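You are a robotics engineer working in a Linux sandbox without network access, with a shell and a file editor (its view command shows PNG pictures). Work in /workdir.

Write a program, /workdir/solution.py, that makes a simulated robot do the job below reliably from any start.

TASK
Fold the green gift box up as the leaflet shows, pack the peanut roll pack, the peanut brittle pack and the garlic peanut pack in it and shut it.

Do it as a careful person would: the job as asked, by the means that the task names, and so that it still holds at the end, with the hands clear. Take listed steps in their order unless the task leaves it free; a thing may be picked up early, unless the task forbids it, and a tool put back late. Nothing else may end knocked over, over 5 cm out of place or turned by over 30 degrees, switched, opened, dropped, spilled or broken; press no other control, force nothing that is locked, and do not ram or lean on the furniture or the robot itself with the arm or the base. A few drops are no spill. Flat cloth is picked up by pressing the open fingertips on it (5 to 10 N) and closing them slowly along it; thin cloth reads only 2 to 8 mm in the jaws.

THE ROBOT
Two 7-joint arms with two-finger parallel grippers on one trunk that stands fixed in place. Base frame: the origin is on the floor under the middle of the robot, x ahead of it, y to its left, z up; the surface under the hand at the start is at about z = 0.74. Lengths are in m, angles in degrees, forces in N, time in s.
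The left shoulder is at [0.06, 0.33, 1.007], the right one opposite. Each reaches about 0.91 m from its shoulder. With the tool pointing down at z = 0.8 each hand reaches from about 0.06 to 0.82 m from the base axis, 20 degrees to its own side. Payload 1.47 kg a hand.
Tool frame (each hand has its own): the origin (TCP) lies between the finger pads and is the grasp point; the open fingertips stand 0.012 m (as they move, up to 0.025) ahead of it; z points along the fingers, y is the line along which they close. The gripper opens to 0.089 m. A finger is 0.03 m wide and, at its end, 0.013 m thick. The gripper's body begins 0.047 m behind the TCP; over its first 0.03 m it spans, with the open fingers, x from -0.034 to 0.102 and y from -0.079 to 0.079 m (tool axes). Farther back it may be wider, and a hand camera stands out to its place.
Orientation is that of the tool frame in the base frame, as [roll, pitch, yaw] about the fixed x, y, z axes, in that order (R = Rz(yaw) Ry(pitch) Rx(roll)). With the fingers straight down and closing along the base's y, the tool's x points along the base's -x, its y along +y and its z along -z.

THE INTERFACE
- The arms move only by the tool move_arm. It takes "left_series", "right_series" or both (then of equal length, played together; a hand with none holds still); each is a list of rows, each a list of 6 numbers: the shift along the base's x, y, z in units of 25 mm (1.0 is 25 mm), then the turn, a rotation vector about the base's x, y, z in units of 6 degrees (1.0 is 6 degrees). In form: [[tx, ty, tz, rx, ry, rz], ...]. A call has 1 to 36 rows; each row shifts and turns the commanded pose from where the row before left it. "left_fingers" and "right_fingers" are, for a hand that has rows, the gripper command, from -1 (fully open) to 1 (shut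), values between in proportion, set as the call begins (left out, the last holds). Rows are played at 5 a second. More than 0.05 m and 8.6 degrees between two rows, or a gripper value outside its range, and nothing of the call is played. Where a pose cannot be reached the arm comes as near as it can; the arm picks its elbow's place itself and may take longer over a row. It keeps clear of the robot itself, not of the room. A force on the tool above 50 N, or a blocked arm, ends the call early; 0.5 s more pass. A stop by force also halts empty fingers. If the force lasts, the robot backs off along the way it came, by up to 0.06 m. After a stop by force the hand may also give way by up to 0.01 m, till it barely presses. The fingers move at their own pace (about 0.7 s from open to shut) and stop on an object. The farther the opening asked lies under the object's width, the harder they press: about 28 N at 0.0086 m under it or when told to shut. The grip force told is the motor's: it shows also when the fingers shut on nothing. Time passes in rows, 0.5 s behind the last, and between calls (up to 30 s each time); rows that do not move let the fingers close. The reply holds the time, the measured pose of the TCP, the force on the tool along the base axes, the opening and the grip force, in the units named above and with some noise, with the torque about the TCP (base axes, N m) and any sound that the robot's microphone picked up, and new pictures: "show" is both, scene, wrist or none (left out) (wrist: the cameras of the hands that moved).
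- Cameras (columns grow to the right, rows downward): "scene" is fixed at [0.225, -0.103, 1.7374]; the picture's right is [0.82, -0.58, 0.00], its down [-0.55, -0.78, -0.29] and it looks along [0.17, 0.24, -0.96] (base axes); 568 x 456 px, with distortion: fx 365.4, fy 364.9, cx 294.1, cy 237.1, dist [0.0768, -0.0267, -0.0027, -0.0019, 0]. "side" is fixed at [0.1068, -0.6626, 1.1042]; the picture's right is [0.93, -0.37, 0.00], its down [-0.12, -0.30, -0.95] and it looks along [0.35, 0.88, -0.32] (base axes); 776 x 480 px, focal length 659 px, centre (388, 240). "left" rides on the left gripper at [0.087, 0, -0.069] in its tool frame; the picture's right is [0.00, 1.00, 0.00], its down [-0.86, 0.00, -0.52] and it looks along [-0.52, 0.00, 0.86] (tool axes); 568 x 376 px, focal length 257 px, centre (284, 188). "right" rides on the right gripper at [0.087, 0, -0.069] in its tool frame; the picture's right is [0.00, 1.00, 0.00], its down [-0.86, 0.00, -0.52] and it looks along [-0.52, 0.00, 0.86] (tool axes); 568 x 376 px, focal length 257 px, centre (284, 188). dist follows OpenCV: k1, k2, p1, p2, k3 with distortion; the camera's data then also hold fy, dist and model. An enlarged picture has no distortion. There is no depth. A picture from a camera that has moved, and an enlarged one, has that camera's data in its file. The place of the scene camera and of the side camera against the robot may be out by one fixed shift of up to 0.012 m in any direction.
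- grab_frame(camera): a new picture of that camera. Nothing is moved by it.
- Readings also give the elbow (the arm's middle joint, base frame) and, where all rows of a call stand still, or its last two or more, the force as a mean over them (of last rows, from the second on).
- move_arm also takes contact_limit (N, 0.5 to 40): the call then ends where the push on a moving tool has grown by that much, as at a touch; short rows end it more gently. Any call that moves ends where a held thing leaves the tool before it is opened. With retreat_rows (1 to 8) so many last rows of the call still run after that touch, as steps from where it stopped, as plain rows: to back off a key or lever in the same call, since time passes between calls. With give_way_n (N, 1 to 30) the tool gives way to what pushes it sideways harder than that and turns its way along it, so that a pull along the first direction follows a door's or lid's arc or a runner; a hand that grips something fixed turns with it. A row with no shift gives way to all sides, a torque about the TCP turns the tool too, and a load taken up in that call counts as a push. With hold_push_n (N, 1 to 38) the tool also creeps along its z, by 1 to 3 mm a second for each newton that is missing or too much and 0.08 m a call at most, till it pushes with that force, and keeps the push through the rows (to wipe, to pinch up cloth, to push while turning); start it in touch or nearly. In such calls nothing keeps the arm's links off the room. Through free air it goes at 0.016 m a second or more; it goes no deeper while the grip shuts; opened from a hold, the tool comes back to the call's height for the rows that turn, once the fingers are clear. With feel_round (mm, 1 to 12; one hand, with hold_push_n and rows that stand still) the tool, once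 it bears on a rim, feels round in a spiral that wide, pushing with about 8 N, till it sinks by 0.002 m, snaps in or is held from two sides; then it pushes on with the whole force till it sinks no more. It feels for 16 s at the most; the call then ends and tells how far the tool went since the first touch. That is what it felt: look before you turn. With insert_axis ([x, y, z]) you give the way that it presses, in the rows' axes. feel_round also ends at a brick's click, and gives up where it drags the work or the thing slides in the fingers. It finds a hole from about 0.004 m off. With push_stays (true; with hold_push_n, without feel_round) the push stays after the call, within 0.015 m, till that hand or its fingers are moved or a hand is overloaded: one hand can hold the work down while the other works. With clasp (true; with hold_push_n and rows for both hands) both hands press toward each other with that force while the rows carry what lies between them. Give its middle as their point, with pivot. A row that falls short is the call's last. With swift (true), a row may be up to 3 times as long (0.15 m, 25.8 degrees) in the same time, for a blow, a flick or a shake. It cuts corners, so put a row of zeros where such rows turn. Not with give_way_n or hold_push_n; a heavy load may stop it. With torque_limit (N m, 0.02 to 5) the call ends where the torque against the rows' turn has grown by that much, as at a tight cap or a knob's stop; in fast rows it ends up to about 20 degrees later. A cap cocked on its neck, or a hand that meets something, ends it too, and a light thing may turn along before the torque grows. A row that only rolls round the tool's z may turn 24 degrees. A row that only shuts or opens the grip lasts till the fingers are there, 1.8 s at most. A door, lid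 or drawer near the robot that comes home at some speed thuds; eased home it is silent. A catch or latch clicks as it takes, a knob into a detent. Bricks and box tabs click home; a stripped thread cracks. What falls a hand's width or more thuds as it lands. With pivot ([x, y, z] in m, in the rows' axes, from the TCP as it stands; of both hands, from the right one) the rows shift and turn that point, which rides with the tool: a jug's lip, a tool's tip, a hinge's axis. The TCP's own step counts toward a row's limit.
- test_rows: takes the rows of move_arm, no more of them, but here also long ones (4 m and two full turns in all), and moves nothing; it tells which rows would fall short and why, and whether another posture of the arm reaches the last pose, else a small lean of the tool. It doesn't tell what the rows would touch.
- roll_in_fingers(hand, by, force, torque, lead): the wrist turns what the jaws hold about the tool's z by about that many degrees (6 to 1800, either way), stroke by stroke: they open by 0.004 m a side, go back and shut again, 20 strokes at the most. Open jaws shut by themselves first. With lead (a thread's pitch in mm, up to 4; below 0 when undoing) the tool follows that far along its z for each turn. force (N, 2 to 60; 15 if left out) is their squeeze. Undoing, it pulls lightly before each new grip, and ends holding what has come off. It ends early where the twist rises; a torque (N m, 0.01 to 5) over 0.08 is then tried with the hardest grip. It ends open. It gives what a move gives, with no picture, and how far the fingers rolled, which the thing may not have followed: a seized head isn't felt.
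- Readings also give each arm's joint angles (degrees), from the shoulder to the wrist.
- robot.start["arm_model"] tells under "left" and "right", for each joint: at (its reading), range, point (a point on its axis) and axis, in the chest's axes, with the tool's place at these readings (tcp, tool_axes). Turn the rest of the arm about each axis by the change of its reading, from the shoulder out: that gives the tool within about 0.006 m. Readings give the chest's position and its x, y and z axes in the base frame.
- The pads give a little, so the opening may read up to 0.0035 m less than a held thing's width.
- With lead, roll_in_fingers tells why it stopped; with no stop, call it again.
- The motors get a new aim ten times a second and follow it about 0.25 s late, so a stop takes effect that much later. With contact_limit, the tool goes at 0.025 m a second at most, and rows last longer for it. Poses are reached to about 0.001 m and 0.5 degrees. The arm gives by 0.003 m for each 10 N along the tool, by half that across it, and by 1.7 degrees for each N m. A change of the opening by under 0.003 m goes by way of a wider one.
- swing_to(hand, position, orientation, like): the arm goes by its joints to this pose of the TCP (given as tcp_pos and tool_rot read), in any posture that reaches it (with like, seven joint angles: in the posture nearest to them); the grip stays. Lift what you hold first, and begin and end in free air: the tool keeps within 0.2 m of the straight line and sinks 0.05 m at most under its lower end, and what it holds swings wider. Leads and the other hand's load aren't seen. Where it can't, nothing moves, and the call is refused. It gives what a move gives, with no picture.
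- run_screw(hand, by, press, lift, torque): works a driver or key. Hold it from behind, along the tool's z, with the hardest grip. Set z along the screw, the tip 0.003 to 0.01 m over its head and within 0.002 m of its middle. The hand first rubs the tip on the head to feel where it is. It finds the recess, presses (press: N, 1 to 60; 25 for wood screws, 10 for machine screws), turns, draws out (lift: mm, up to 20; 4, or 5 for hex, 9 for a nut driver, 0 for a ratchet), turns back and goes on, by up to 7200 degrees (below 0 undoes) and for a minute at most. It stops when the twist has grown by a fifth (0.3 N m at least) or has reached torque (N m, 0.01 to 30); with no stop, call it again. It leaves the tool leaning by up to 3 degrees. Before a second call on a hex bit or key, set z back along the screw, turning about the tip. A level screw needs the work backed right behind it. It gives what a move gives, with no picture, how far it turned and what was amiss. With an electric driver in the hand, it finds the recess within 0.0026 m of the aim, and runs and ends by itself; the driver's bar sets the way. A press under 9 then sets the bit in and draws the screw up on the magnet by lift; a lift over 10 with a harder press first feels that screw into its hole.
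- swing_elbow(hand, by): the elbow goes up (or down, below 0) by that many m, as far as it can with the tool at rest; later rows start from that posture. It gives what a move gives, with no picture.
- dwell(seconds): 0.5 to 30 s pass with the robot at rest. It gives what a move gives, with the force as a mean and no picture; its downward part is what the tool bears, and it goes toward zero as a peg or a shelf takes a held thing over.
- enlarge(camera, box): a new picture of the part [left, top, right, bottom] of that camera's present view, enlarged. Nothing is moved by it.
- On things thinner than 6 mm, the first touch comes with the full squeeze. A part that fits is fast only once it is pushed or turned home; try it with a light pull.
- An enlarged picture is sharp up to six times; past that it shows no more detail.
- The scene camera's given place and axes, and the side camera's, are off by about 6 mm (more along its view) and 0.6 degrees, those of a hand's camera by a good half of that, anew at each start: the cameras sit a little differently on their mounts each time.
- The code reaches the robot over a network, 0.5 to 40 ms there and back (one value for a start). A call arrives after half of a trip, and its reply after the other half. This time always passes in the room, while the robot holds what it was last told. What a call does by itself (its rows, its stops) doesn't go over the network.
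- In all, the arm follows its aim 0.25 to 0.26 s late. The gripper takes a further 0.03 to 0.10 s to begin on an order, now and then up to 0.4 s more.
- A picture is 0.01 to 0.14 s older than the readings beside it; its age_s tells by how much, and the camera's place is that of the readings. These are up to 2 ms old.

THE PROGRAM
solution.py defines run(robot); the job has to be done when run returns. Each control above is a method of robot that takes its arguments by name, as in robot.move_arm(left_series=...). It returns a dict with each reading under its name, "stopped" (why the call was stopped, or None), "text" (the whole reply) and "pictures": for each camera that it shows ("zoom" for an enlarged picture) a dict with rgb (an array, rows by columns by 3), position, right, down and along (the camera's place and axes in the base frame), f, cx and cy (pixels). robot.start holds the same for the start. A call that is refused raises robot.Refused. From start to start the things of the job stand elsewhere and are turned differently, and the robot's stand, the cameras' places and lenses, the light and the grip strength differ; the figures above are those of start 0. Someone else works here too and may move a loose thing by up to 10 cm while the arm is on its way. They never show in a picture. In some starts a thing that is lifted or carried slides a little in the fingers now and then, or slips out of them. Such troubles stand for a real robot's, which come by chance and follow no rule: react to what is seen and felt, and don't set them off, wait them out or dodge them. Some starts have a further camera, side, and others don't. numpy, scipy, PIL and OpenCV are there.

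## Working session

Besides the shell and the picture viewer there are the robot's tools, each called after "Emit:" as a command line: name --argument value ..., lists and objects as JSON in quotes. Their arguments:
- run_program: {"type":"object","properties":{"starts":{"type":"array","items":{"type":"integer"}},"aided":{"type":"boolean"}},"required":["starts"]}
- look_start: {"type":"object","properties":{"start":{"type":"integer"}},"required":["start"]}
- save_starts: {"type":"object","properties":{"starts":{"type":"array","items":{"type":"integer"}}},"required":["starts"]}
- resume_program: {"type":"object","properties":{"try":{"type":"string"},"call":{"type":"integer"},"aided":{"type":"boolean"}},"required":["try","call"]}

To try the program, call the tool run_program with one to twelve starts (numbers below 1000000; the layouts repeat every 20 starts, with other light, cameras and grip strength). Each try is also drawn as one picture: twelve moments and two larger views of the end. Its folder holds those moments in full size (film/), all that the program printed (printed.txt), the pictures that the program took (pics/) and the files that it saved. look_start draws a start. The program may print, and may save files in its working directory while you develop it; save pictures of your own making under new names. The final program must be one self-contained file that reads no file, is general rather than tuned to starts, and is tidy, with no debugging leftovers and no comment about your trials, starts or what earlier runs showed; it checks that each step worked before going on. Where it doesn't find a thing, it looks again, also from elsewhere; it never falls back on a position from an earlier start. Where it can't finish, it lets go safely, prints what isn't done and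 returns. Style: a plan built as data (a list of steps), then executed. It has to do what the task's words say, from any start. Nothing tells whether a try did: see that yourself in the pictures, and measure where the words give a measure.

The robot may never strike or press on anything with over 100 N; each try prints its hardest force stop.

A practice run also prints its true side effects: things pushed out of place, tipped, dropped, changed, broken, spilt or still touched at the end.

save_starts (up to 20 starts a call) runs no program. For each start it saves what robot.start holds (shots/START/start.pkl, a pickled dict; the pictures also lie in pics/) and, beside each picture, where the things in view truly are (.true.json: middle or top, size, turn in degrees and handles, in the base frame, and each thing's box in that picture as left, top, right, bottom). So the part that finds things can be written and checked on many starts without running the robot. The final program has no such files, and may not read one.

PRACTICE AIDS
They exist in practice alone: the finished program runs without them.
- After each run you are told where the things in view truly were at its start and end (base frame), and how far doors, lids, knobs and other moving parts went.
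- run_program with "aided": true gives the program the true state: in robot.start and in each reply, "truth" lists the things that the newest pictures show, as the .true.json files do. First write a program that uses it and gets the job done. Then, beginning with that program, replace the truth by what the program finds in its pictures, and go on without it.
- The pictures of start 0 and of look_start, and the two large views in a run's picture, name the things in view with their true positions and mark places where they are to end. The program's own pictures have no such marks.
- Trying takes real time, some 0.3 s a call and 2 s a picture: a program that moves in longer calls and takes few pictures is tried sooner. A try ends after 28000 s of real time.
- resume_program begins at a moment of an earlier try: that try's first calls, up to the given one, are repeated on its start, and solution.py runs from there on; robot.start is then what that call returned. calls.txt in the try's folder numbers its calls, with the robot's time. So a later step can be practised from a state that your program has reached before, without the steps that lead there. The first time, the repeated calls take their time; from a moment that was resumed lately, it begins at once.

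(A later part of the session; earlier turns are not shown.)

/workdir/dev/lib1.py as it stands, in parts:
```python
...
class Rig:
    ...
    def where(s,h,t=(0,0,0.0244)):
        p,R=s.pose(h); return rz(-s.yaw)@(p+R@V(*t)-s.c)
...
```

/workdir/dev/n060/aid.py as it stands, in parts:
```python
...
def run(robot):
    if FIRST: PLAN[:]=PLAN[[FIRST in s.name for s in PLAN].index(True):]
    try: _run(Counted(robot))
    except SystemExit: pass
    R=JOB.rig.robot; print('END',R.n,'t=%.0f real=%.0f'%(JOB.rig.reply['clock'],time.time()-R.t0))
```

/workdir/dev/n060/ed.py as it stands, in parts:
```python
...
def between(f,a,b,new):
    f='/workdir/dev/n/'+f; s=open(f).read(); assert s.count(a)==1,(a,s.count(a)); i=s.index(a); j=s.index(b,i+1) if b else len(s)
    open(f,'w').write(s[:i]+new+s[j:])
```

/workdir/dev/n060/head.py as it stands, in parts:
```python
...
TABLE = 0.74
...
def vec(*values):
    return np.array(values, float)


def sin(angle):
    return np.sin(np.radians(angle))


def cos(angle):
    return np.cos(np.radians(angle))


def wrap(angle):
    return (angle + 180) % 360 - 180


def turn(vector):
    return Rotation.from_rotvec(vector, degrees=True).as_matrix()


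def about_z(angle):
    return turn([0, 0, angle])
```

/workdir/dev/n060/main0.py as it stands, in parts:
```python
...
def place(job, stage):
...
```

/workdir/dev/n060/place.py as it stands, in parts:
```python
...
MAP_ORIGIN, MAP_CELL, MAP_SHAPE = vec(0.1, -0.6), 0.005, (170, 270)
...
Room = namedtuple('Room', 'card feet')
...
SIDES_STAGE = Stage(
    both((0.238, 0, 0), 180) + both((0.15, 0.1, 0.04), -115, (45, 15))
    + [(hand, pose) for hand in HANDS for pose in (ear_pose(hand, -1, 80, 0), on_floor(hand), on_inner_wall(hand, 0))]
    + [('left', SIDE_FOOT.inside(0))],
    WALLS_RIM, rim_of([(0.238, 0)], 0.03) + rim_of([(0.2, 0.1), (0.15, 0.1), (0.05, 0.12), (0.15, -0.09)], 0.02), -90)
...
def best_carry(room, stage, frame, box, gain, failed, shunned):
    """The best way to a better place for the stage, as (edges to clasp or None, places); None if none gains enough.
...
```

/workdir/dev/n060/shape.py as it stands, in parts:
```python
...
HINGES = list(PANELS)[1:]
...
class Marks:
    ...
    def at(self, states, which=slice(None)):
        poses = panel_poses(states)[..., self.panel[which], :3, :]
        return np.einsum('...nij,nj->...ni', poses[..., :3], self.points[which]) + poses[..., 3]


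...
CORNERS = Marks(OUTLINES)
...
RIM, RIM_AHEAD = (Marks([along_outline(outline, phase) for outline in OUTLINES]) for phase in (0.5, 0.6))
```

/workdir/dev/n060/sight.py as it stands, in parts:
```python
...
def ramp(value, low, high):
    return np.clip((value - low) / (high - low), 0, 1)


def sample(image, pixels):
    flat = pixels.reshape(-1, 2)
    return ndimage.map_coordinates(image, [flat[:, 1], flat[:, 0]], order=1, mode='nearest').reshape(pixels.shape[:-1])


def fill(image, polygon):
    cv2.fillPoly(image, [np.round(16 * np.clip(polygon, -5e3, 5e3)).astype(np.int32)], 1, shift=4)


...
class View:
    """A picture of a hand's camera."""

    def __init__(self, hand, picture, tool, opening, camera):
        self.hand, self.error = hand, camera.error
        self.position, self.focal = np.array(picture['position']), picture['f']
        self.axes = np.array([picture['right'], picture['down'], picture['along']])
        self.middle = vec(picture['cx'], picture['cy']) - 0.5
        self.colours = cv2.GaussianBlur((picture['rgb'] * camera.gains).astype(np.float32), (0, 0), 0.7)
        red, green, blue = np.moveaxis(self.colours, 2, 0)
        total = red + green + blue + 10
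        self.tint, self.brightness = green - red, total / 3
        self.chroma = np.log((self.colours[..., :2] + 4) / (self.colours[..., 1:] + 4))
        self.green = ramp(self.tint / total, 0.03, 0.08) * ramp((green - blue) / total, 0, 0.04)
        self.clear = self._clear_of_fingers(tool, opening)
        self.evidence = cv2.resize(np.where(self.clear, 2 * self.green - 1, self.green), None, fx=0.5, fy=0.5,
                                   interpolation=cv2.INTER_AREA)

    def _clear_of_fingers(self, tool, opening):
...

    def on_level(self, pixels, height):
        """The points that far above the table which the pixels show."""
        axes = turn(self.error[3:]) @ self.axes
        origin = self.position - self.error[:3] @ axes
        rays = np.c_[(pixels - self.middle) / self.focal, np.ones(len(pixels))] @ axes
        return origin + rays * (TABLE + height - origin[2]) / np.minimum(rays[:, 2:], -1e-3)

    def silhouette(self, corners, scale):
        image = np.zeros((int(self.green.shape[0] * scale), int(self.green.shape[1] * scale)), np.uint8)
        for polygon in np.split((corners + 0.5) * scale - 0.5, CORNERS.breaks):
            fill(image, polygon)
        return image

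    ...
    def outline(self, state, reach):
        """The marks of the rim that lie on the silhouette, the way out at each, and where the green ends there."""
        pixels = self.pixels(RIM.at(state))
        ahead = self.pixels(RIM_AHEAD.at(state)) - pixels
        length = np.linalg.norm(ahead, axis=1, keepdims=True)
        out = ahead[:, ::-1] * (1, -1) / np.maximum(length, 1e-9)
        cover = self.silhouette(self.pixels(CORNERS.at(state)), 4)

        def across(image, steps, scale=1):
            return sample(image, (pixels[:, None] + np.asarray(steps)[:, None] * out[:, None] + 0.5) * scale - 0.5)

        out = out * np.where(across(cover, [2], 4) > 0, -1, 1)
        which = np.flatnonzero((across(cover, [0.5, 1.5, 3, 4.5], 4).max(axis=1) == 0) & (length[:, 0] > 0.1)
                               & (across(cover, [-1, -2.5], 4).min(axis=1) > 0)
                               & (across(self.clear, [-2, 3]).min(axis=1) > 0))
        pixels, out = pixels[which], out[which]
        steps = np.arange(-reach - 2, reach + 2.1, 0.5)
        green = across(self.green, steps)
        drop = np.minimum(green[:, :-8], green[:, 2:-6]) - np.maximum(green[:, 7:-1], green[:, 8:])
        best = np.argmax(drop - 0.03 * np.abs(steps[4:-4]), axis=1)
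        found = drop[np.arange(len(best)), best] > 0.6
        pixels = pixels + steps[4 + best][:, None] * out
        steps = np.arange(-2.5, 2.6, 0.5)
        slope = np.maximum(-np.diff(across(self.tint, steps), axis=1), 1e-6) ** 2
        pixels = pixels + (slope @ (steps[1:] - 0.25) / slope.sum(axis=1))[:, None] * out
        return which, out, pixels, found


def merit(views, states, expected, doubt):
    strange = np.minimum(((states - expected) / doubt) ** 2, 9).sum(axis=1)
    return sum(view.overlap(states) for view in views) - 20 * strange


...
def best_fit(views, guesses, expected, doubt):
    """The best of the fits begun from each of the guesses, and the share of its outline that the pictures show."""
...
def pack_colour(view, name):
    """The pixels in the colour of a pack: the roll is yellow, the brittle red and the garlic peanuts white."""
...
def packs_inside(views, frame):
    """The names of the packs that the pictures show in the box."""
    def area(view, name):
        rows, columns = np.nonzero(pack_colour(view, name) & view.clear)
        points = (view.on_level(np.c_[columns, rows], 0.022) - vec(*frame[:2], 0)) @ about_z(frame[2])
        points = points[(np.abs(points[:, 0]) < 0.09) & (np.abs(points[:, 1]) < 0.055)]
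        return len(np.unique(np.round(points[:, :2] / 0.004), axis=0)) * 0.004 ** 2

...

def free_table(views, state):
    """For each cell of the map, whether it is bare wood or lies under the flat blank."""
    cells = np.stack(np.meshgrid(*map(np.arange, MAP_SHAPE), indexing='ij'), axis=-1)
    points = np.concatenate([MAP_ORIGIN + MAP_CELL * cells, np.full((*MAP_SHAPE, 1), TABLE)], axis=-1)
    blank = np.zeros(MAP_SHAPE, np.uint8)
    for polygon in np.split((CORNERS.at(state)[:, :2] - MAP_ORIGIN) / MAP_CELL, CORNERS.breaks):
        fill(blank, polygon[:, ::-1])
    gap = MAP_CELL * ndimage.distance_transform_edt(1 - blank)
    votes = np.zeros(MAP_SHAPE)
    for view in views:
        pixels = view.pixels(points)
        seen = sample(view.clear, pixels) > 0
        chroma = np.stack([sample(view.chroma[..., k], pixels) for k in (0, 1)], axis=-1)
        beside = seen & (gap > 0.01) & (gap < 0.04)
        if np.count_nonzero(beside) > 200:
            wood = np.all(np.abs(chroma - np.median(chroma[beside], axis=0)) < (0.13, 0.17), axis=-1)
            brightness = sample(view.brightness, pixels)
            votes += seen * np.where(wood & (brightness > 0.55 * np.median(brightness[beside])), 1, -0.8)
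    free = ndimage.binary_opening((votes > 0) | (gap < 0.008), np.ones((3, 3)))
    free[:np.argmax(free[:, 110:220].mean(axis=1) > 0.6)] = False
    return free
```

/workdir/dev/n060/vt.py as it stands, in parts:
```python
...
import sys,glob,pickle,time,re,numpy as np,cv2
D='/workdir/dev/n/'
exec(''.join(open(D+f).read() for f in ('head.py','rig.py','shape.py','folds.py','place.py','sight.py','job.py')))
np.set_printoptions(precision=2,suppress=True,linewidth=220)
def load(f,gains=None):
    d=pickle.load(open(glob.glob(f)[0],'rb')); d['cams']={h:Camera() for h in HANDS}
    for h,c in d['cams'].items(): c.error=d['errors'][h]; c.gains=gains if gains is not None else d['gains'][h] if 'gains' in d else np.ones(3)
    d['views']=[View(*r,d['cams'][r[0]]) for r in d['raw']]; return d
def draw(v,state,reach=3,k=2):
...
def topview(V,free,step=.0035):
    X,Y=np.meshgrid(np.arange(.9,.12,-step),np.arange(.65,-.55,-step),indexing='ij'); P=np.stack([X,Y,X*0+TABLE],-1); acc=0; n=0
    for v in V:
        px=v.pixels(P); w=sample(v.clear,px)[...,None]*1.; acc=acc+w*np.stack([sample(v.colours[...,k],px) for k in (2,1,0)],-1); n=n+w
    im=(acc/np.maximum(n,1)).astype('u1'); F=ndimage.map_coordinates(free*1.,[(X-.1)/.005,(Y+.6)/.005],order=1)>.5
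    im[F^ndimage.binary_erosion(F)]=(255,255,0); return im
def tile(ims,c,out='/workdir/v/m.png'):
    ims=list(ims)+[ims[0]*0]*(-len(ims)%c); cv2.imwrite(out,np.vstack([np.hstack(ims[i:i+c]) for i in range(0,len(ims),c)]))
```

View /workdir/v/m.png

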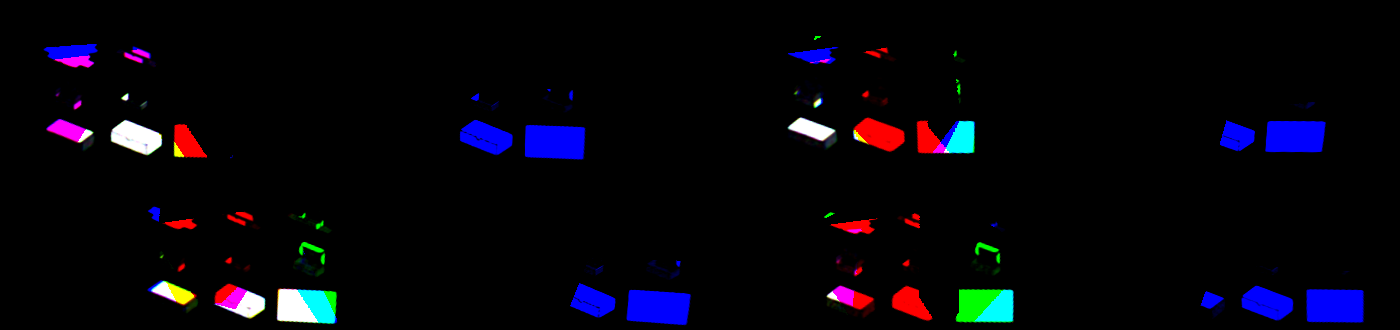

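```bash
cd /workdir; cat > /tmp/e.py <<'E'
import sys; sys.path.insert(0,'/workdir/dev/n'); from ed import *
sub('sight.py',
("def __init__(self, hand, picture, tool, opening, camera):","def __init__(self, hand, picture, tool, opening, camera, leaflet):"),
("""        self.evidence = cv2.resize(np.where(self.clear, 2 * self.green - 1, self.green), None, fx=0.5, fy=0.5,
                                   interpolation=cv2.INTER_AREA)
""","""        self.prints = leaflet.prints_in(self) if leaflet else np.zeros_like(self.green)
        evidence = self.green * (1 - self.prints) - self.clear * (1 - self.green)
        self.evidence = cv2.resize(evidence, None, fx=0.5, fy=0.5, interpolation=cv2.INTER_AREA)
"""),
('''    def on_level(self, pixels, height):
        """The points that far above the table which the pixels show."""
        axes = turn(self.error[3:]) @ self.axes
        origin = self.position - self.error[:3] @ axes
        rays = np.c_[(pixels - self.middle) / self.focal, np.ones(len(pixels))] @ axes
        return origin + rays * (TABLE + height - origin[2]) / np.minimum(rays[:, 2:], -1e-3)
''','''    def on_plane(self, pixels, point, normal):
        """The points that the pixels show of a plane whose normal points to the camera's side."""
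        axes = turn(self.error[3:]) @ self.axes
        origin = self.position - self.error[:3] @ axes
        rays = np.c_[(pixels - self.middle) / self.focal, np.ones(len(pixels))] @ axes
        return origin + rays * ((point - origin) @ normal / np.minimum(rays @ normal, -1e-3))[:, None]

    def on_level(self, pixels, height):
        return self.on_plane(pixels, vec(0, 0, TABLE + height), vec(0, 0, 1))

    def past_box(self, state):
        """The pixels that neither the box nor a finger hides."""
        return self.clear * (1 - cv2.dilate(self.silhouette(self.pixels(CORNERS.at(state)), 1), np.ones((9, 9))))
'''),
("""                               & (across(self.clear, [-2, 3]).min(axis=1) > 0))
""","""                               & (across(self.clear, [-2, 3]).min(axis=1) > 0)
                               & (across(self.prints, [0, 3]).max(axis=1) < 0.5))
"""),
("""        found = drop[np.arange(len(best)), best] > 0.6
        pixels = pixels + steps[4 + best][:, None] * out
""","""        pixels = pixels + steps[4 + best][:, None] * out
        found = (drop[np.arange(len(best)), best] > 0.6) & (sample(self.prints, pixels) < 0.5)
"""),
("def merit(views",'''class Leaflet:
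    """Where the leaflet leans behind the box, and its green prints, which must not be taken for the box."""

    CELL, HALF_WIDTH, LEAN = 0.003, 0.42, 35

    def __init__(self, views, state):
        greens = [view.green * view.past_box(state) for view in views]
        cells = np.mgrid[:110, :280].transpose(1, 2, 0) * self.CELL - (0, self.HALF_WIDTH)

        def projected(place, step):
            foot, axes = self.plane(place)
            points = foot + cells[::step, ::step] @ axes[:2]
            return np.array([sample(green, view.pixels(points)) for view, green in zip(views, greens)])

        def accord(place):
            seen = projected(place, 3)
            return (np.sum(seen.sum(axis=0) ** 2) - np.sum(seen ** 2)) / (seen.sum() + 50)

        x, yaw = max(((x, yaw) for x in np.arange(0.6, 0.9, 0.01) for yaw in range(-12, 13, 3)), key=accord)
        self.place = max(((x + dx, yaw + k) for dx in np.linspace(-0.006, 0.006, 5) for k in range(-2, 3)), key=accord)
        self.prints = cv2.dilate(ramp(projected(self.place, 1).max(axis=0), 0, 0.2), np.ones((5, 5)))

    def plane(self, place):
        """A point of the foot, and the directions up the sheet, along the foot and out of the sheet."""
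        axes = np.array([(sin(self.LEAN), 0, cos(self.LEAN)), (0, 1, 0), (-cos(self.LEAN), 0, sin(self.LEAN))])
        return vec(place[0], 0.2, TABLE), axes @ about_z(place[1]).T

    def prints_in(self, view):
        foot, axes = self.plane(self.place)
        rows, columns = np.indices(view.green.shape).reshape(2, -1)
        cells = ((view.on_plane(np.c_[columns, rows], foot, axes[2]) - foot) @ axes[:2].T + (0, self.HALF_WIDTH))
        return ndimage.map_coordinates(self.prints, cells.T / self.CELL, order=1).reshape(view.green.shape)


def merit(views'''),
("np.nonzero(pack_colour(view, name) & view.clear)","np.nonzero(cv2.morphologyEx(pack_colour(view, name), cv2.MORPH_OPEN, np.ones((5, 5))) & view.clear)"))
between('sight.py',"def free_table",None,'''def free_table(views, state, before=None):
    """For each cell of the map, whether it is bare wood or lies under the box.

    A map from `before` changes only where two pictures agree.
    """
    cells = np.stack(np.meshgrid(*map(np.arange, MAP_SHAPE), indexing='ij'), axis=-1)
    points = np.concatenate([MAP_ORIGIN + MAP_CELL * cells, np.full((*MAP_SHAPE, 1), TABLE)], axis=-1)
    box = np.zeros(MAP_SHAPE, np.uint8)
    for polygon in np.split((CORNERS.at(state)[:, :2] - MAP_ORIGIN) / MAP_CELL, CORNERS.breaks):
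        fill(box, polygon[:, ::-1])
    gap = MAP_CELL * ndimage.distance_transform_edt(1 - box)
    votes = np.zeros(MAP_SHAPE)
    for view in views:
        pixels = view.pixels(points)
        seen = sample(view.past_box(state), pixels) > 0
        chroma = np.stack([sample(view.chroma[..., k], pixels) for k in (0, 1)], axis=-1)
        beside = seen & (gap > 0.01) & (gap < 0.04)
        if np.count_nonzero(beside) > 200:
            wood = np.all(np.abs(chroma - np.median(chroma[beside], axis=0)) < (0.13, 0.17), axis=-1)
            brightness = sample(view.brightness, pixels)
            lit = brightness > (0.55 if before is None else 0.2) * np.median(brightness[beside])
            votes += seen * np.where(wood & lit, 1, -0.8)
    if before is not None:
        taken = ndimage.binary_opening(votes < -1, np.ones((4, 4)))
        return before & ~taken | ndimage.binary_opening(votes > 1, np.ones((4, 4))) & (before.mean(axis=1) > 0.3)[:, None]
    free = ndimage.binary_opening((votes > 0) | (gap < 0.012), np.ones((3, 3)))
    free[:np.argmax(free[:, 110:220].mean(axis=1) > 0.6)] = False
    return free


''')
sub('vt.py',("d['views']=[View(*r,d['cams'][r[0]]) for r in d['raw']]","d['views']=[View(*r,d['cams'][r[0]],leaflet) for r in d['raw']]"),("def load(f,gains=None)","def load(f,gains=None,leaflet=None)"))
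E
python3 /tmp/e.py; cat > dev/n/bench.py <<'E'
# bench.py run starts... : refit all recorded looks
exec(open('/workdir/dev/n/vt.py').read())
import os
from multiprocessing import Pool
exec(os.environ.get('X',''))
PAT=os.environ.get('PAT','')
def short(k): return ''.join(w[0] for w in k.split()).upper() if ' ' in k else k[0].upper()
def one(run):
    d=load(f'/workdir/runs/{run}/k*survey*'); L=Leaflet(d['views'],d['seen']); out=[]
    for f in sorted(glob.glob(f'/workdir/runs/{run}/k*.pk2')):
        if 'pack_' in f or 'survey' in f or 'lifted' in f or 'above' in f or 'again' in f or not re.search(PAT,f): continue
        d=load(f,leaflet=L); exp=d['expected']; doubt=DOUBT(d) if 'DOUBT' in globals() else d['doubt']
        s,q=best_fit(d['views'],[exp,d['seen']],exp,doubt); T=d['truth']; t=T.get('green gift box')
        tr=np.array([T[h]['now'] if h in T else np.nan for h in HINGES])
        pos=lambda s:np.r_[about_z(-s[2])[:2,:2]@(s[:2]-t['centre'][:2])*1000,wrap(2*(s[2]-t['yaw']))/2] if t else np.full(3,np.nan)
        out.append((run[-2:]+'/'+f.split('/')[-1][:-4],q,np.r_[pos(s),s[3:]-tr],np.r_[pos(d['state']),d['state'][3:]-tr],tr))
    return out
if __name__=='__main__':
    R=sum(Pool(2).map(one,[os.path.basename(p) for a in sys.argv[1:] for p in sorted(glob.glob('/workdir/runs/'+a))],1),[]); names=['x','y','yaw']+[short(h) for h in HINGES]
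    for k,nm in ((3,'old'),(2,'new')):
        E=np.abs(np.array([r[k] for r in R])); print(nm,len(R),' '.join('%s %.1f/%.0f'%(n,np.nanpercentile(e,90),np.nanmax(e)) for n,e in zip(names,E.T) if np.isfinite(e).any()))
    print('share',np.percentile([r[1] for r in R],[0,5,50]))
    for n,q,e,o,tr in R:
        bad=[f'{m}{x:+.0f}'+('' if i<3 else f'({tr[i-3]:.0f})') for i,(m,x) in enumerate(zip(names,e)) if abs(x)>(3 if i<3 else 14)]
        if bad: print(n,'%.2f'%q,*bad)
E
time python3 dev/n/bench.py '060_start*' 2>&1 | grep -v Warn
```

```text
old 276 x 1.1/2 y 1.5/13 yaw 0.5/1 F 2.4/11 B 2.0/11 L 4.1/98 T 10.4/50 LFE 3.1/9 LBE 2.0/6 LO 1.3/11 LT 1.4/3 LI 3.6/9 LW 3.9/6 RFE 1.7/7 RBE 1.7/10 RO 0.9/1 RT 1.8/3 RI 3.1/5 RW 3.5/111
new 276 x 1.1/2 y 1.5/13 yaw 0.5/1 F 2.3/11 B 1.9/11 L 4.1/98 T 9.4/16 LFE 3.2/9 LBE 2.0/6 LO 1.2/11 LT 1.4/3 LI 3.7/9 LW 3.5/6 RFE 1.7/5 RBE 1.9/3 RO 0.9/1 RT 1.8/3 RI 2.8/4 RW 3.6/16
share [0.34 0.78 0.91]
22/k161_moveboxto 0.84 y+3
25/k155_moveboxto 0.81 y+3
25/k478_makeroombetwe 0.88 T+14(6)
33/k570_foldrightlid 0.93 RW-16(104)
33/k622_shutlid 0.34 y-13 L+98(47)
37/k238_foldleftears 0.83 y+4
39/k390_moveboxto 0.90 T+14(6)
39/k422_putrollpack 0.91 T+16(6)
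39/k448_putbrittpack 0.91 T+15(6)
real	2m1.196s
user	3m47.377s
sys	0m2.060s
```

```bash
cd /workdir; cat > /tmp/t.py <<'E'
exec(open('/workdir/dev/n/vt.py').read())
ims=[]
for s in (22,37,20,25,33,39,23,28):
    d=load(f'/workdir/runs/060_start{s}/k*survey*'); first=free=free_table(d['views'],d['seen']); im=topview(d['views'],free); out=[]; ever=free&False
    for f in sorted(glob.glob(f'/workdir/runs/060_start{s}/k*.pk2'))[1:]:
        if 'pack_' in f or 'lifted' in f or 'above' in f or 'again' in f: continue
        d=load(f); new=free_table(d['views'],d['state'],free); out.append('%d/%d'%((free&~new).sum(),(new&~free).sum())); free=new; ever|=first&~free
        ins=packs_inside(d['views'],d['state'][:3]); out[-1]+=''.join(sorted(n[0] for n in ins))
    print(s,*out)
    X,Y=np.meshgrid(np.arange(.9,.12,-.0035),np.arange(.65,-.55,-.0035),indexing='ij')
    for m,c in ((ever,(0,255,255)),(first&~free,(0,0,255)),(free&~first,(255,0,0))):
        im[ndimage.map_coordinates(m*1.,[(X-.1)/.005,(Y+.6)/.005],order=1)>.5]=c
    cv2.putText(im,str(s),(5,20),0,.7,(255,255,255),2); ims.append(im)
tile(ims,4)
E
python3 /tmp/t.py
```

```text
22 1/4 0/44 0/2 1/1 1/0 1/0 156/17 0/20 1/11 2/5 9/2 3/0 5/4
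37 0/5 3/0 4/20 5/30 0/0 0/2 1/1 0/0r 1/0 0/0 0/0 0/0 0/0 0/1 0/0 8/0 1/0 22/1 8/0 23/0 1/0r 1/0br 0/0br 0/0bgr 0/0bgr 0/5bgr 0/6bgr 0/0
20 4/0 0/0 0/0 0/0 1/0 0/0 22/0 0/0 0/0 0/0 0/0 0/1 0/0 1/0 0/0 0/4 0/0 0/0 0/1b 0/0b 0/0bg 0/0bg 0/1bg 1/0bg 1/0
25 0/2 0/2 0/0 0/0 0/0 0/0 0/0 0/0 0/0 1/0 0/0 0/0 0/0 0/0 0/0 0/0 0/0 0/0r 0/0br 0/0br 0/0bgr 0/0bgr 0/0bgr 0/1bgr 0/2bgr 2/0bgr 0/0bgr
33 44/2 0/0 2/0 1/1 0/0 10/0 26/0 4/0 6/0 4/0 0/0 0/0 0/0 0/0 0/0 0/0 0/0 0/0r 6/0br 1/0br 0/0bgr 0/0bgr 0/0bgr 0/0bgr 1/0bgr 1/1bgr 1/0bgr 0/0bgr 0/19bgr 1/0bgr
39 0/0 0/1 0/0 0/0 0/0 1/0 1/0 2/0 0/0 0/0 2/0 0/0 0/0 0/2 1/1 0/0 0/3 0/0r 0/0br 0/0br 0/0bgr 0/0bgr 0/4bgr 1/1bgr 2/0
23 0/49 0/13 0/0 0/0 0/0 0/0 11/2 5/1 11/0 0/1 1/0 6/0 0/0 0/0 21/2 0/9 3/0r 0/0br 0/0br 0/0bgr 0/0bgr 0/0bgr 0/3bgr 1/0
28 10/30 0/0 1/0 0/0 0/0 17/1 0/0 1/0 1/0 0/0 0/0 0/0 0/0 6/0 0/0 0/0 0/0r 0/0br 0/0br 0/0bgr 0/0bgr 0/0bgr 0/1bgr 0/0
```

View /workdir/v/m.png

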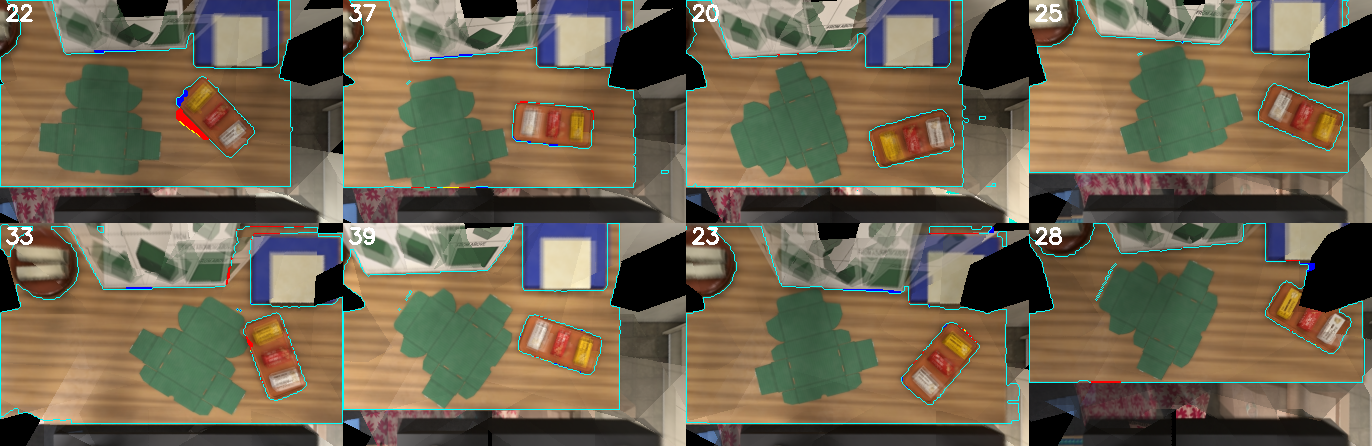

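```bash
cd /workdir; cat > /tmp/e.py <<'E'
import sys; sys.path.insert(0,'/workdir/dev/n'); from ed import *
sub('sight.py',("(votes > 0) | (gap < 0.012)","(votes > 0) | (gap < np.where(votes < 0, 0.008, 0.025))"))
E
python3 /tmp/e.py; cat > /tmp/t.py <<'E'
exec(open('/workdir/dev/n/vt.py').read())
j=pickle.load(open('/workdir/runs/060_start22/j147.pk','rb')); room=Room(*j['room'])
e,way=best_carry(room,SIDES_STAGE,j['frame'],j['box'],3,[],[])
d=load('/workdir/runs/060_start22/k*survey*'); im=topview(d['views'],room.feet>0,.001)
def px(P): return np.c_[(.65-P[:,1])/.001,(.9-P[:,0])/.001]
for f in [j['frame']]+way:
    S=np.r_[f,list(j['box'].values())]; P=RIM.at(S); P=P[P[:,2]<TABLE+.015]
    print(np.round(f,3),'%.3f'%ndimage.map_coordinates(room.card,((P[:,:2]-MAP_ORIGIN)/MAP_CELL).T,order=1).min())
    for poly in np.split(px(CORNERS.at(S)),CORNERS.breaks): cv2.polylines(im,[np.round(poly).astype('i4')],True,(255,0,255),1)
d=load('/workdir/runs/060_start22/k161*'); im2=topview(d['views'][1:],room.feet>0,.001)
tile([im[100:650,200:950],im2[100:650,200:950]],2)
E
python3 /tmp/t.py; sed -n 147,161p runs/060_start22/calls.txt | tr '\n' ' '
```

```text
[  0.46   0.2  -37.56] 0.022
[  0.46   0.2  -38.05] 0.023
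[  0.47   0.2  -42.02] 0.024
[  0.49   0.22 -50.  ] 0.023
[  0.51   0.24 -60.  ] 0.015
[  0.51   0.25 -70.  ] 0.006
[  0.5    0.26 -80.  ] 0.020
[  0.49   0.26 -87.  ] 0.025
[  0.49   0.27 -90.  ] 0.029
147 313.1 s grab_frame 148 317.4 s move_arm 149 319.1 s move_arm 150 320.9 s move_arm 151 322.0 s move_arm 152 327.1 s move_arm 153 328.1 s move_arm 154 329.8 s move_arm 155 332.1 s move_arm 156 333.8 s move_arm 157 336.5 s swing_to 158 337.3 s swing_to 159 338.1 s swing_to 160 338.1 s grab_frame 161 338.2 s grab_frame 
```

View /workdir/v/m.png

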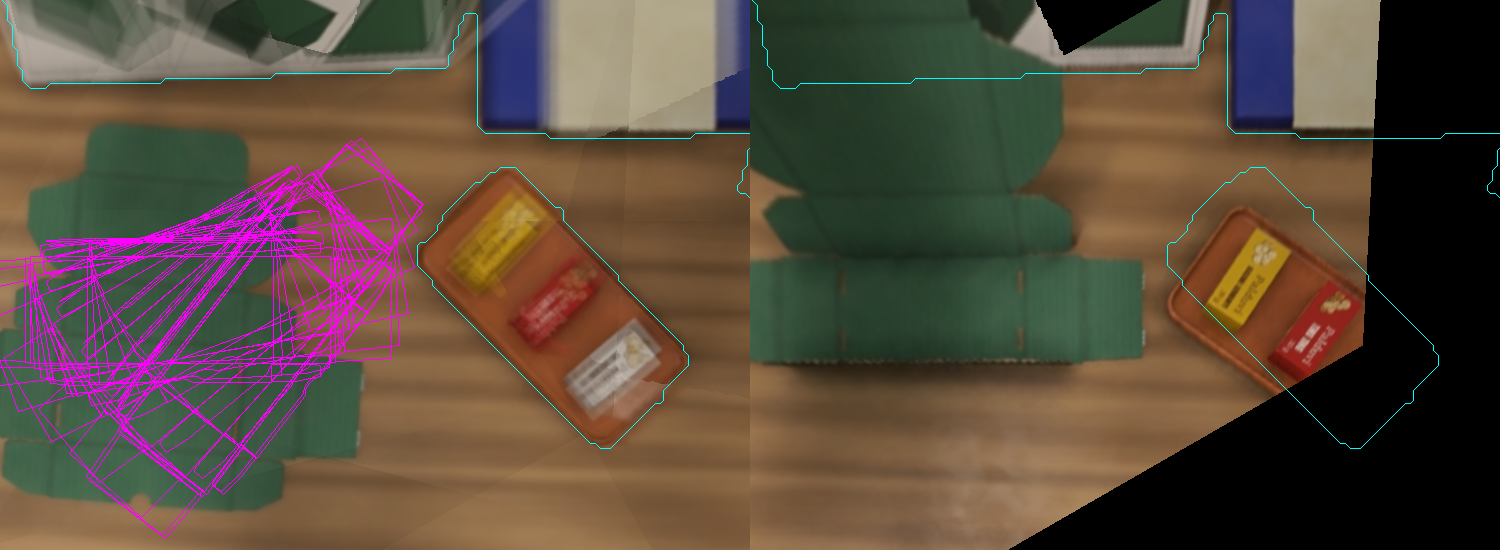

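```bash
cd /workdir/dev/n; wc -l *.py; cat b.sh; cat head.py; cat rig.py
```

```text
    91 aid.py
    25 bench.py
    18 costs.py
     9 ed.py
   576 folds.py
    48 head.py
   224 job.py
   138 main0.py
    19 mkdata.py
    31 model.py
   155 place.py
    26 plantest.py
    15 rectify.py
   265 rig.py
    80 shape.py
   313 sight.py
    25 tfit.py
    23 vt.py
  2081 total
#!/bin/bash
# b.sh 'python overrides' : development build
cd /workdir/dev/n; (cat head.py rig.py shape.py folds.py place.py sight.py job.py aid.py; echo "$1") > /workdir/solution.py; cd /workdir; python3 -c "import solution"
"""Folds the gift box as its leaflet shows, packs the three snack packs and shuts the lid.

Lengths are in m and angles in degrees. The box frame has its origin on the table under the middle of the
box's floor, x toward the box's right side and y toward its lid.
"""
import re
from collections import Counter, namedtuple
from functools import partial

import cv2
import numpy as np
from scipy import ndimage, optimize
from scipy.spatial.transform import Rotation

TABLE = 0.74
HANDS = ('left', 'right')
SIGN = {'left': -1, 'right': 1}
OTHER = {'left': 'right', 'right': 'left'}


class Halt(Exception):
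    """A move or a step did not go as it should."""


def vec(*values):
    return np.array(values, float)


def sin(angle):
    return np.sin(np.radians(angle))


def cos(angle):
    return np.cos(np.radians(angle))


def wrap(angle):
    return (angle + 180) % 360 - 180


def turn(vector):
    return Rotation.from_rotvec(vector, degrees=True).as_matrix()


def about_z(angle):
    return turn([0, 0, angle])


# ---------------------------------------------------------------- hands

# point: where `tip` (a point in the tool frame) goes; az: the side that the camera is on;
# lean: which way the wrist leans, and how far
TIP = (0, 0, 0.0244)
Pose = namedtuple('Pose', 'point az lean tip', defaults=((0, 0), TIP))
WORLD = (0.0, 0.0, 0.0)
FULL_OPENING = 0.0889
MIDDLE_AZ = {'left': -35.0, 'right': -325.0}
SHOULDER = {hand: vec(0.06, -0.33 * s, 1.007 - TABLE) for hand, s in SIGN.items()}
EASY_POSTURE = [-55, 35, 70, 115, -35, 65]
HIGH = 0.28
SHORT = 'a pose is out of reach'
TIP_CORNERS = np.array([(x, y, z) for x in (-0.015, 0.015)
                        for y, z in ((-0.0075, 0), (0.0075, 0), (-0.013, -0.0044), (0.013, -0.0044))])


def reach_of_tips(opening):
    """How far the fingertips stand ahead of the TCP."""
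    return float(np.interp(opening, [0, 0.011, 0.022, 0.04, 0.055, 0.07, 0.08, 0.089],
                           [0.0244, 0.0249, 0.0248, 0.0238, 0.022, 0.0187, 0.0158, 0.0122]))


def between_tips(opening):
    return 0, 0, reach_of_tips(opening)


def attitude(az, lean):
    return turn([-lean[1], lean[0], 0]) @ about_z(az) @ np.diag([1.0, -1, -1])


def wrist_roll(hand, az, ahead, left):
    """About what the last joint reads when the hand is that far ahead and to the left of its shoulder."""
    roll = az - np.degrees(np.arctan2(left, ahead))
    return roll if hand == 'left' else -360 - roll


def sided(hand, point, az=-90, lean=(0, 0), tip=TIP):
    """A pose given for the right hand, mirrored if the hand is the left one."""
    s = SIGN[hand]
    return Pose((s * point[0], point[1], point[2]), az if s > 0 else 180 - az, (s * lean[0], lean[1]),
                (tip[0], s * tip[1], tip[2]))


def touching(point, normal, az, lean):
    """The shut fingertips against a card whose middle plane goes through the point."""
    normal = np.asarray(normal, float)
    ahead = np.max(TIP_CORNERS @ attitude(az, lean).T @ -normal)
    return Pose(np.asarray(point) + normal * (ahead + 0.00075), az, lean)


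def shifted(pose, *shift):
    return pose._replace(point=np.add(pose.point, shift))


def backed(pose, distance):
    return shifted(pose, *attitude(pose.az, pose.lean)[:, 2] * -distance)


def at_height(pose, height):
    return pose._replace(point=(pose.point[0], pose.point[1], height))


class Rig:
    """Moves the hands through poses given in `frame` (x, y, yaw) and keeps the last readings."""

    def __init__(self, robot):
        self.robot, self.reply = robot, robot.start
        self.frame = WORLD
        self.clicks, self.trail = 0, []
        self.openings = dict.fromkeys(HANDS, FULL_OPENING)
        self.aim = {hand: (None, MIDDLE_AZ[hand], None) for hand in HANDS}
        for hand in HANDS:
            self.take_measured(hand)

    def call(self, control, **arguments):
        try:
            self.reply = getattr(self.robot, control)(**arguments)
        except self.robot.Refused as refusal:
            raise Halt(f'{control} was refused: {refusal}') from refusal
        self.clicks += sum(line.count('click') for line in self.reply['text'].split('\n') if 'heard' in line)
        return self.reply

    def picture(self, hand):
        return self.robot.grab_frame(camera=hand)['pictures'][hand]

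    def tool(self, hand):
        return (np.array(self.reply[hand + '_tcp_pos']),
                Rotation.from_euler('xyz', self.reply[hand + '_tool_rot'], degrees=True).as_matrix())

    def take_measured(self, hand):
        """Makes the measured pose the one that the next move starts from."""
        position, axes = self.tool(hand)
        up = -axes[:, 2]
        across = np.hypot(up[0], up[1])
        lean = up[:2] / max(across, 1e-9) * np.degrees(np.arctan2(across, up[2]))
        side = turn([lean[1], -lean[0], 0]) @ axes[:, 0]
        near = self.aim[hand][1]
        self.aim[hand] = (position, near + wrap(np.degrees(np.arctan2(side[1], side[0])) - near), lean)

    def force(self, hand):
        return about_z(-self.frame[2]) @ np.array(self.reply[hand + '_ft_force'])

    def opening(self, hand):
        return self.reply[hand + '_gripper_width']

    def measured(self, hand, tip=TIP):
        position, axes = self.tool(hand)
        return about_z(-self.frame[2]) @ (position + axes @ np.array(tip) - vec(*self.frame[:2], TABLE))

    def present(self, hand):
        """The pose that the hand was last sent to."""
        position, az, lean = self.aim[hand]
        return self.local(Pose(position + attitude(az, lean) @ np.array(TIP) - vec(0, 0, TABLE), az, lean))

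    def local(self, pose):
        """A pose whose x and y are those of the base, in the present frame."""
        back = about_z(-self.frame[2])
        return Pose(back @ (pose.point - vec(*self.frame[:2], 0)), pose.az - self.frame[2],
                    back[:2, :2] @ np.asarray(pose.lean, float), pose.tip)

    def _in_base(self, hand, pose):
        axes = about_z(self.frame[2])
        az = MIDDLE_AZ[hand] + wrap(pose.az + self.frame[2] - MIDDLE_AZ[hand])
        return (vec(*self.frame[:2], TABLE) + axes @ np.asarray(pose.point, float), az,
                axes[:2, :2] @ np.asarray(pose.lean, float), np.asarray(pose.tip, float))

    def _track(self, paths, step, spin):
        """The aims row by row; both hands reach their n-th pose together."""
        track, legs = {hand: [self.aim[hand]] for hand in paths}, []
        for leg in range(max(map(len, paths.values()))):
            ends, count = {}, 1
            for hand, path in paths.items():
                position, az, lean = track[hand][-1]
                goal, goal_az, goal_lean, tip = self._in_base(hand, path[min(leg, len(path) - 1)])
                start = position + attitude(az, lean) @ tip
                ends[hand] = (start, az, lean, goal, goal_az, goal_lean, tip)
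                count = max(count, np.linalg.norm(goal - start) / step,
                            np.linalg.norm(goal - attitude(goal_az, goal_lean) @ tip - position) / 0.04,
                            (abs(goal_az - az) + np.linalg.norm(goal_lean - lean)) / spin)
            count = int(np.ceil(count - 1e-6))
            legs += [leg] * count
            for hand, (start, az, lean, goal, goal_az, goal_lean, tip) in ends.items():
                for k in np.arange(1, count + 1) / count:
                    now_az, now_lean = az + k * (goal_az - az), lean + k * (goal_lean - lean)
                    track[hand].append((start + k * (goal - start) - attitude(now_az, now_lean) @ tip,
                                        now_az, now_lean))
        return track, legs

    @staticmethod
    def _row(before, after):
        swing = Rotation.from_matrix(attitude(*after[1:]) @ attitude(*before[1:]).T).as_rotvec(degrees=True)
        return [float(value) for value in np.r_[(after[0] - before[0]) / 0.025, swing / 6]]

    def _play(self, track, grip, **options):
        """One call along the aims; returns how many rows were done and, if not all, why."""
        count = len(next(iter(track.values()))) - 1
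        series = {hand + '_series': [self._row(aims[i], aims[i + 1]) for i in range(count)]
                  for hand, aims in track.items()}
        fingers = {hand + '_fingers': float(np.clip(1 - 2 * opening / FULL_OPENING, -1, 1))
                   for hand, opening in grip.items()}
        reply = self.call('move_arm', **series, **fingers, **options)
        self.openings.update(grip)
        trouble = reply['stopped'] or (SHORT if 'out of reach' in reply['text'] else None)
        rows = [int(row) for row in re.findall(r'(?:in|can:) row (\d+)', reply['text'])]
        done = min(rows + [count]) - 1 if trouble else count
        for hand, aims in track.items():
            self.aim[hand] = aims[done]
            if trouble:
                self.take_measured(hand)
        return done, trouble

    def move(self, paths, step=0.03, spin=8.0, grip=None, rest=0, trim=False, exact=True, **options):
        """Plays {hand: pose or poses}; `step` and `spin` are the most that a row may shift and turn.

        `rest` still rows at the end give a mean force, and `trim` takes out the arm's error in free air.
        Returns whether a contact limit ended the move.
        """
        paths = {hand: [path] if isinstance(path, Pose) else list(path) for hand, path in paths.items()}
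        track, legs = self._track(paths, step, spin)
        for _ in range(max(rest, 2 * trim)):
            legs.append(legs[-1])
            for aims in track.values():
                aims.append(aims[-1])
        for first in range(0, len(legs), 36):
            part, before = {hand: aims[first:first + 37] for hand, aims in track.items()}, dict(self.openings)
            done, trouble = self._play(part, grip or {}, **options)
            self.trail.append(({hand: aims[:done + 1] for hand, aims in part.items()}, before))
            if not trouble:
                continue
            if 'left the tool' in trouble:
                remaining = {hand: path[min(legs[first + done], len(path) - 1):] for hand, path in paths.items()}
                return self.move(remaining, step, spin, None, rest, trim, exact, **options)
            if trouble != SHORT and 'contact_limit' in options:
                return True
            if trouble != SHORT or exact:
                raise Halt(trouble)
            return False
        if trim:
            for hand in paths:
                self.take_measured(hand)
        return False

    def retrace(self):
        """Backs out of a step the way the hands came, opening them wherever they had closed."""
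        while self.trail:
            track, openings = self.trail.pop()
            grip = {hand: openings[hand] for hand in track if openings[hand] > self.openings[hand]}
            _, trouble = self._play({hand: ([self.aim[hand]] + aims[::-1])[:37] for hand, aims in track.items()}, grip)
            if trouble and 'left the tool' not in trouble:
                self.trail.clear()

    def grip(self, **openings):
        self.move({hand: self.present(hand) for hand in openings}, grip=openings)

    def hover(self, poses, grip, height=0.17, over=0.012):
        """Brings the hands over their poses from above and stops `over` short of them."""
        for hand, pose in poses.items():
            here = self.present(hand)
            if here.point[2] > HIGH - 0.02 and abs(self._in_base(hand, pose)[1] - self.aim[hand][1]) > 75:
                self.swing(hand, Pose(here.point, pose.az))
        self.move({hand: at_height(pose, max(height, pose.point[2] + over)) for hand, pose in poses.items()},
                  step=0.04, grip=grip, exact=False)
        self.move({hand: shifted(pose, 0, 0, over) for hand, pose in poses.items()}, trim=True)

    def swing(self, hand, pose):
        """Goes to a pose high above the table by the joints, in a posture with the elbow up and outward."""
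        point, az, lean, tip = self._in_base(hand, pose)
        axes = attitude(az, lean)
        roll = wrist_roll(hand, az, *(point - SHOULDER[hand])[:2])
        self.call('swing_to', hand=hand, position=(point - axes @ tip).tolist(),
                  like=EASY_POSTURE + [float(np.clip(roll + 28, -170, 170))],
                  orientation=Rotation.from_matrix(axes).as_euler('xyz', degrees=True).tolist())
        self.aim[hand] = (point, az, lean)
        self.take_measured(hand)
        self.trail.clear()

    def gather(self, poses):
        """Brings the open hands to poses high above the table, with both arms in an easy posture."""
        self.withdraw(*poses, height=0.23)
        paths = {}
        for hand, pose in poses.items():
            here = self.present(hand)
            far = abs(self._in_base(hand, pose)[1] - self.aim[hand][1]) > 75
            paths[hand] = Pose(pose.point, here.az) if far else pose
        self.move(paths, step=0.04, exact=False, grip=dict.fromkeys(poses, FULL_OPENING))
        for hand, pose in poses.items():
            joints = self.reply[hand + '_joint angles']
            astray = np.linalg.norm(self.measured(hand) - pose.point) > 0.02
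            if paths[hand] is not pose or astray or joints[1] < 10 or abs(joints[0] + 55) > 65:
                self.swing(hand, pose)
        self.trail.clear()

    def withdraw(self, *hands, height=0.17):
        """Draws the fingers straight back and lifts the hands."""
        paths = {}
        for hand in hands:
            pose = self.present(hand)
            if pose.point[2] < height - 0.005:
                back = backed(pose, 0.03)
                paths[hand] = [back, at_height(back, max(height, back.point[2]))]
        if paths:
            self.move(paths, step=0.02, exact=False)
```

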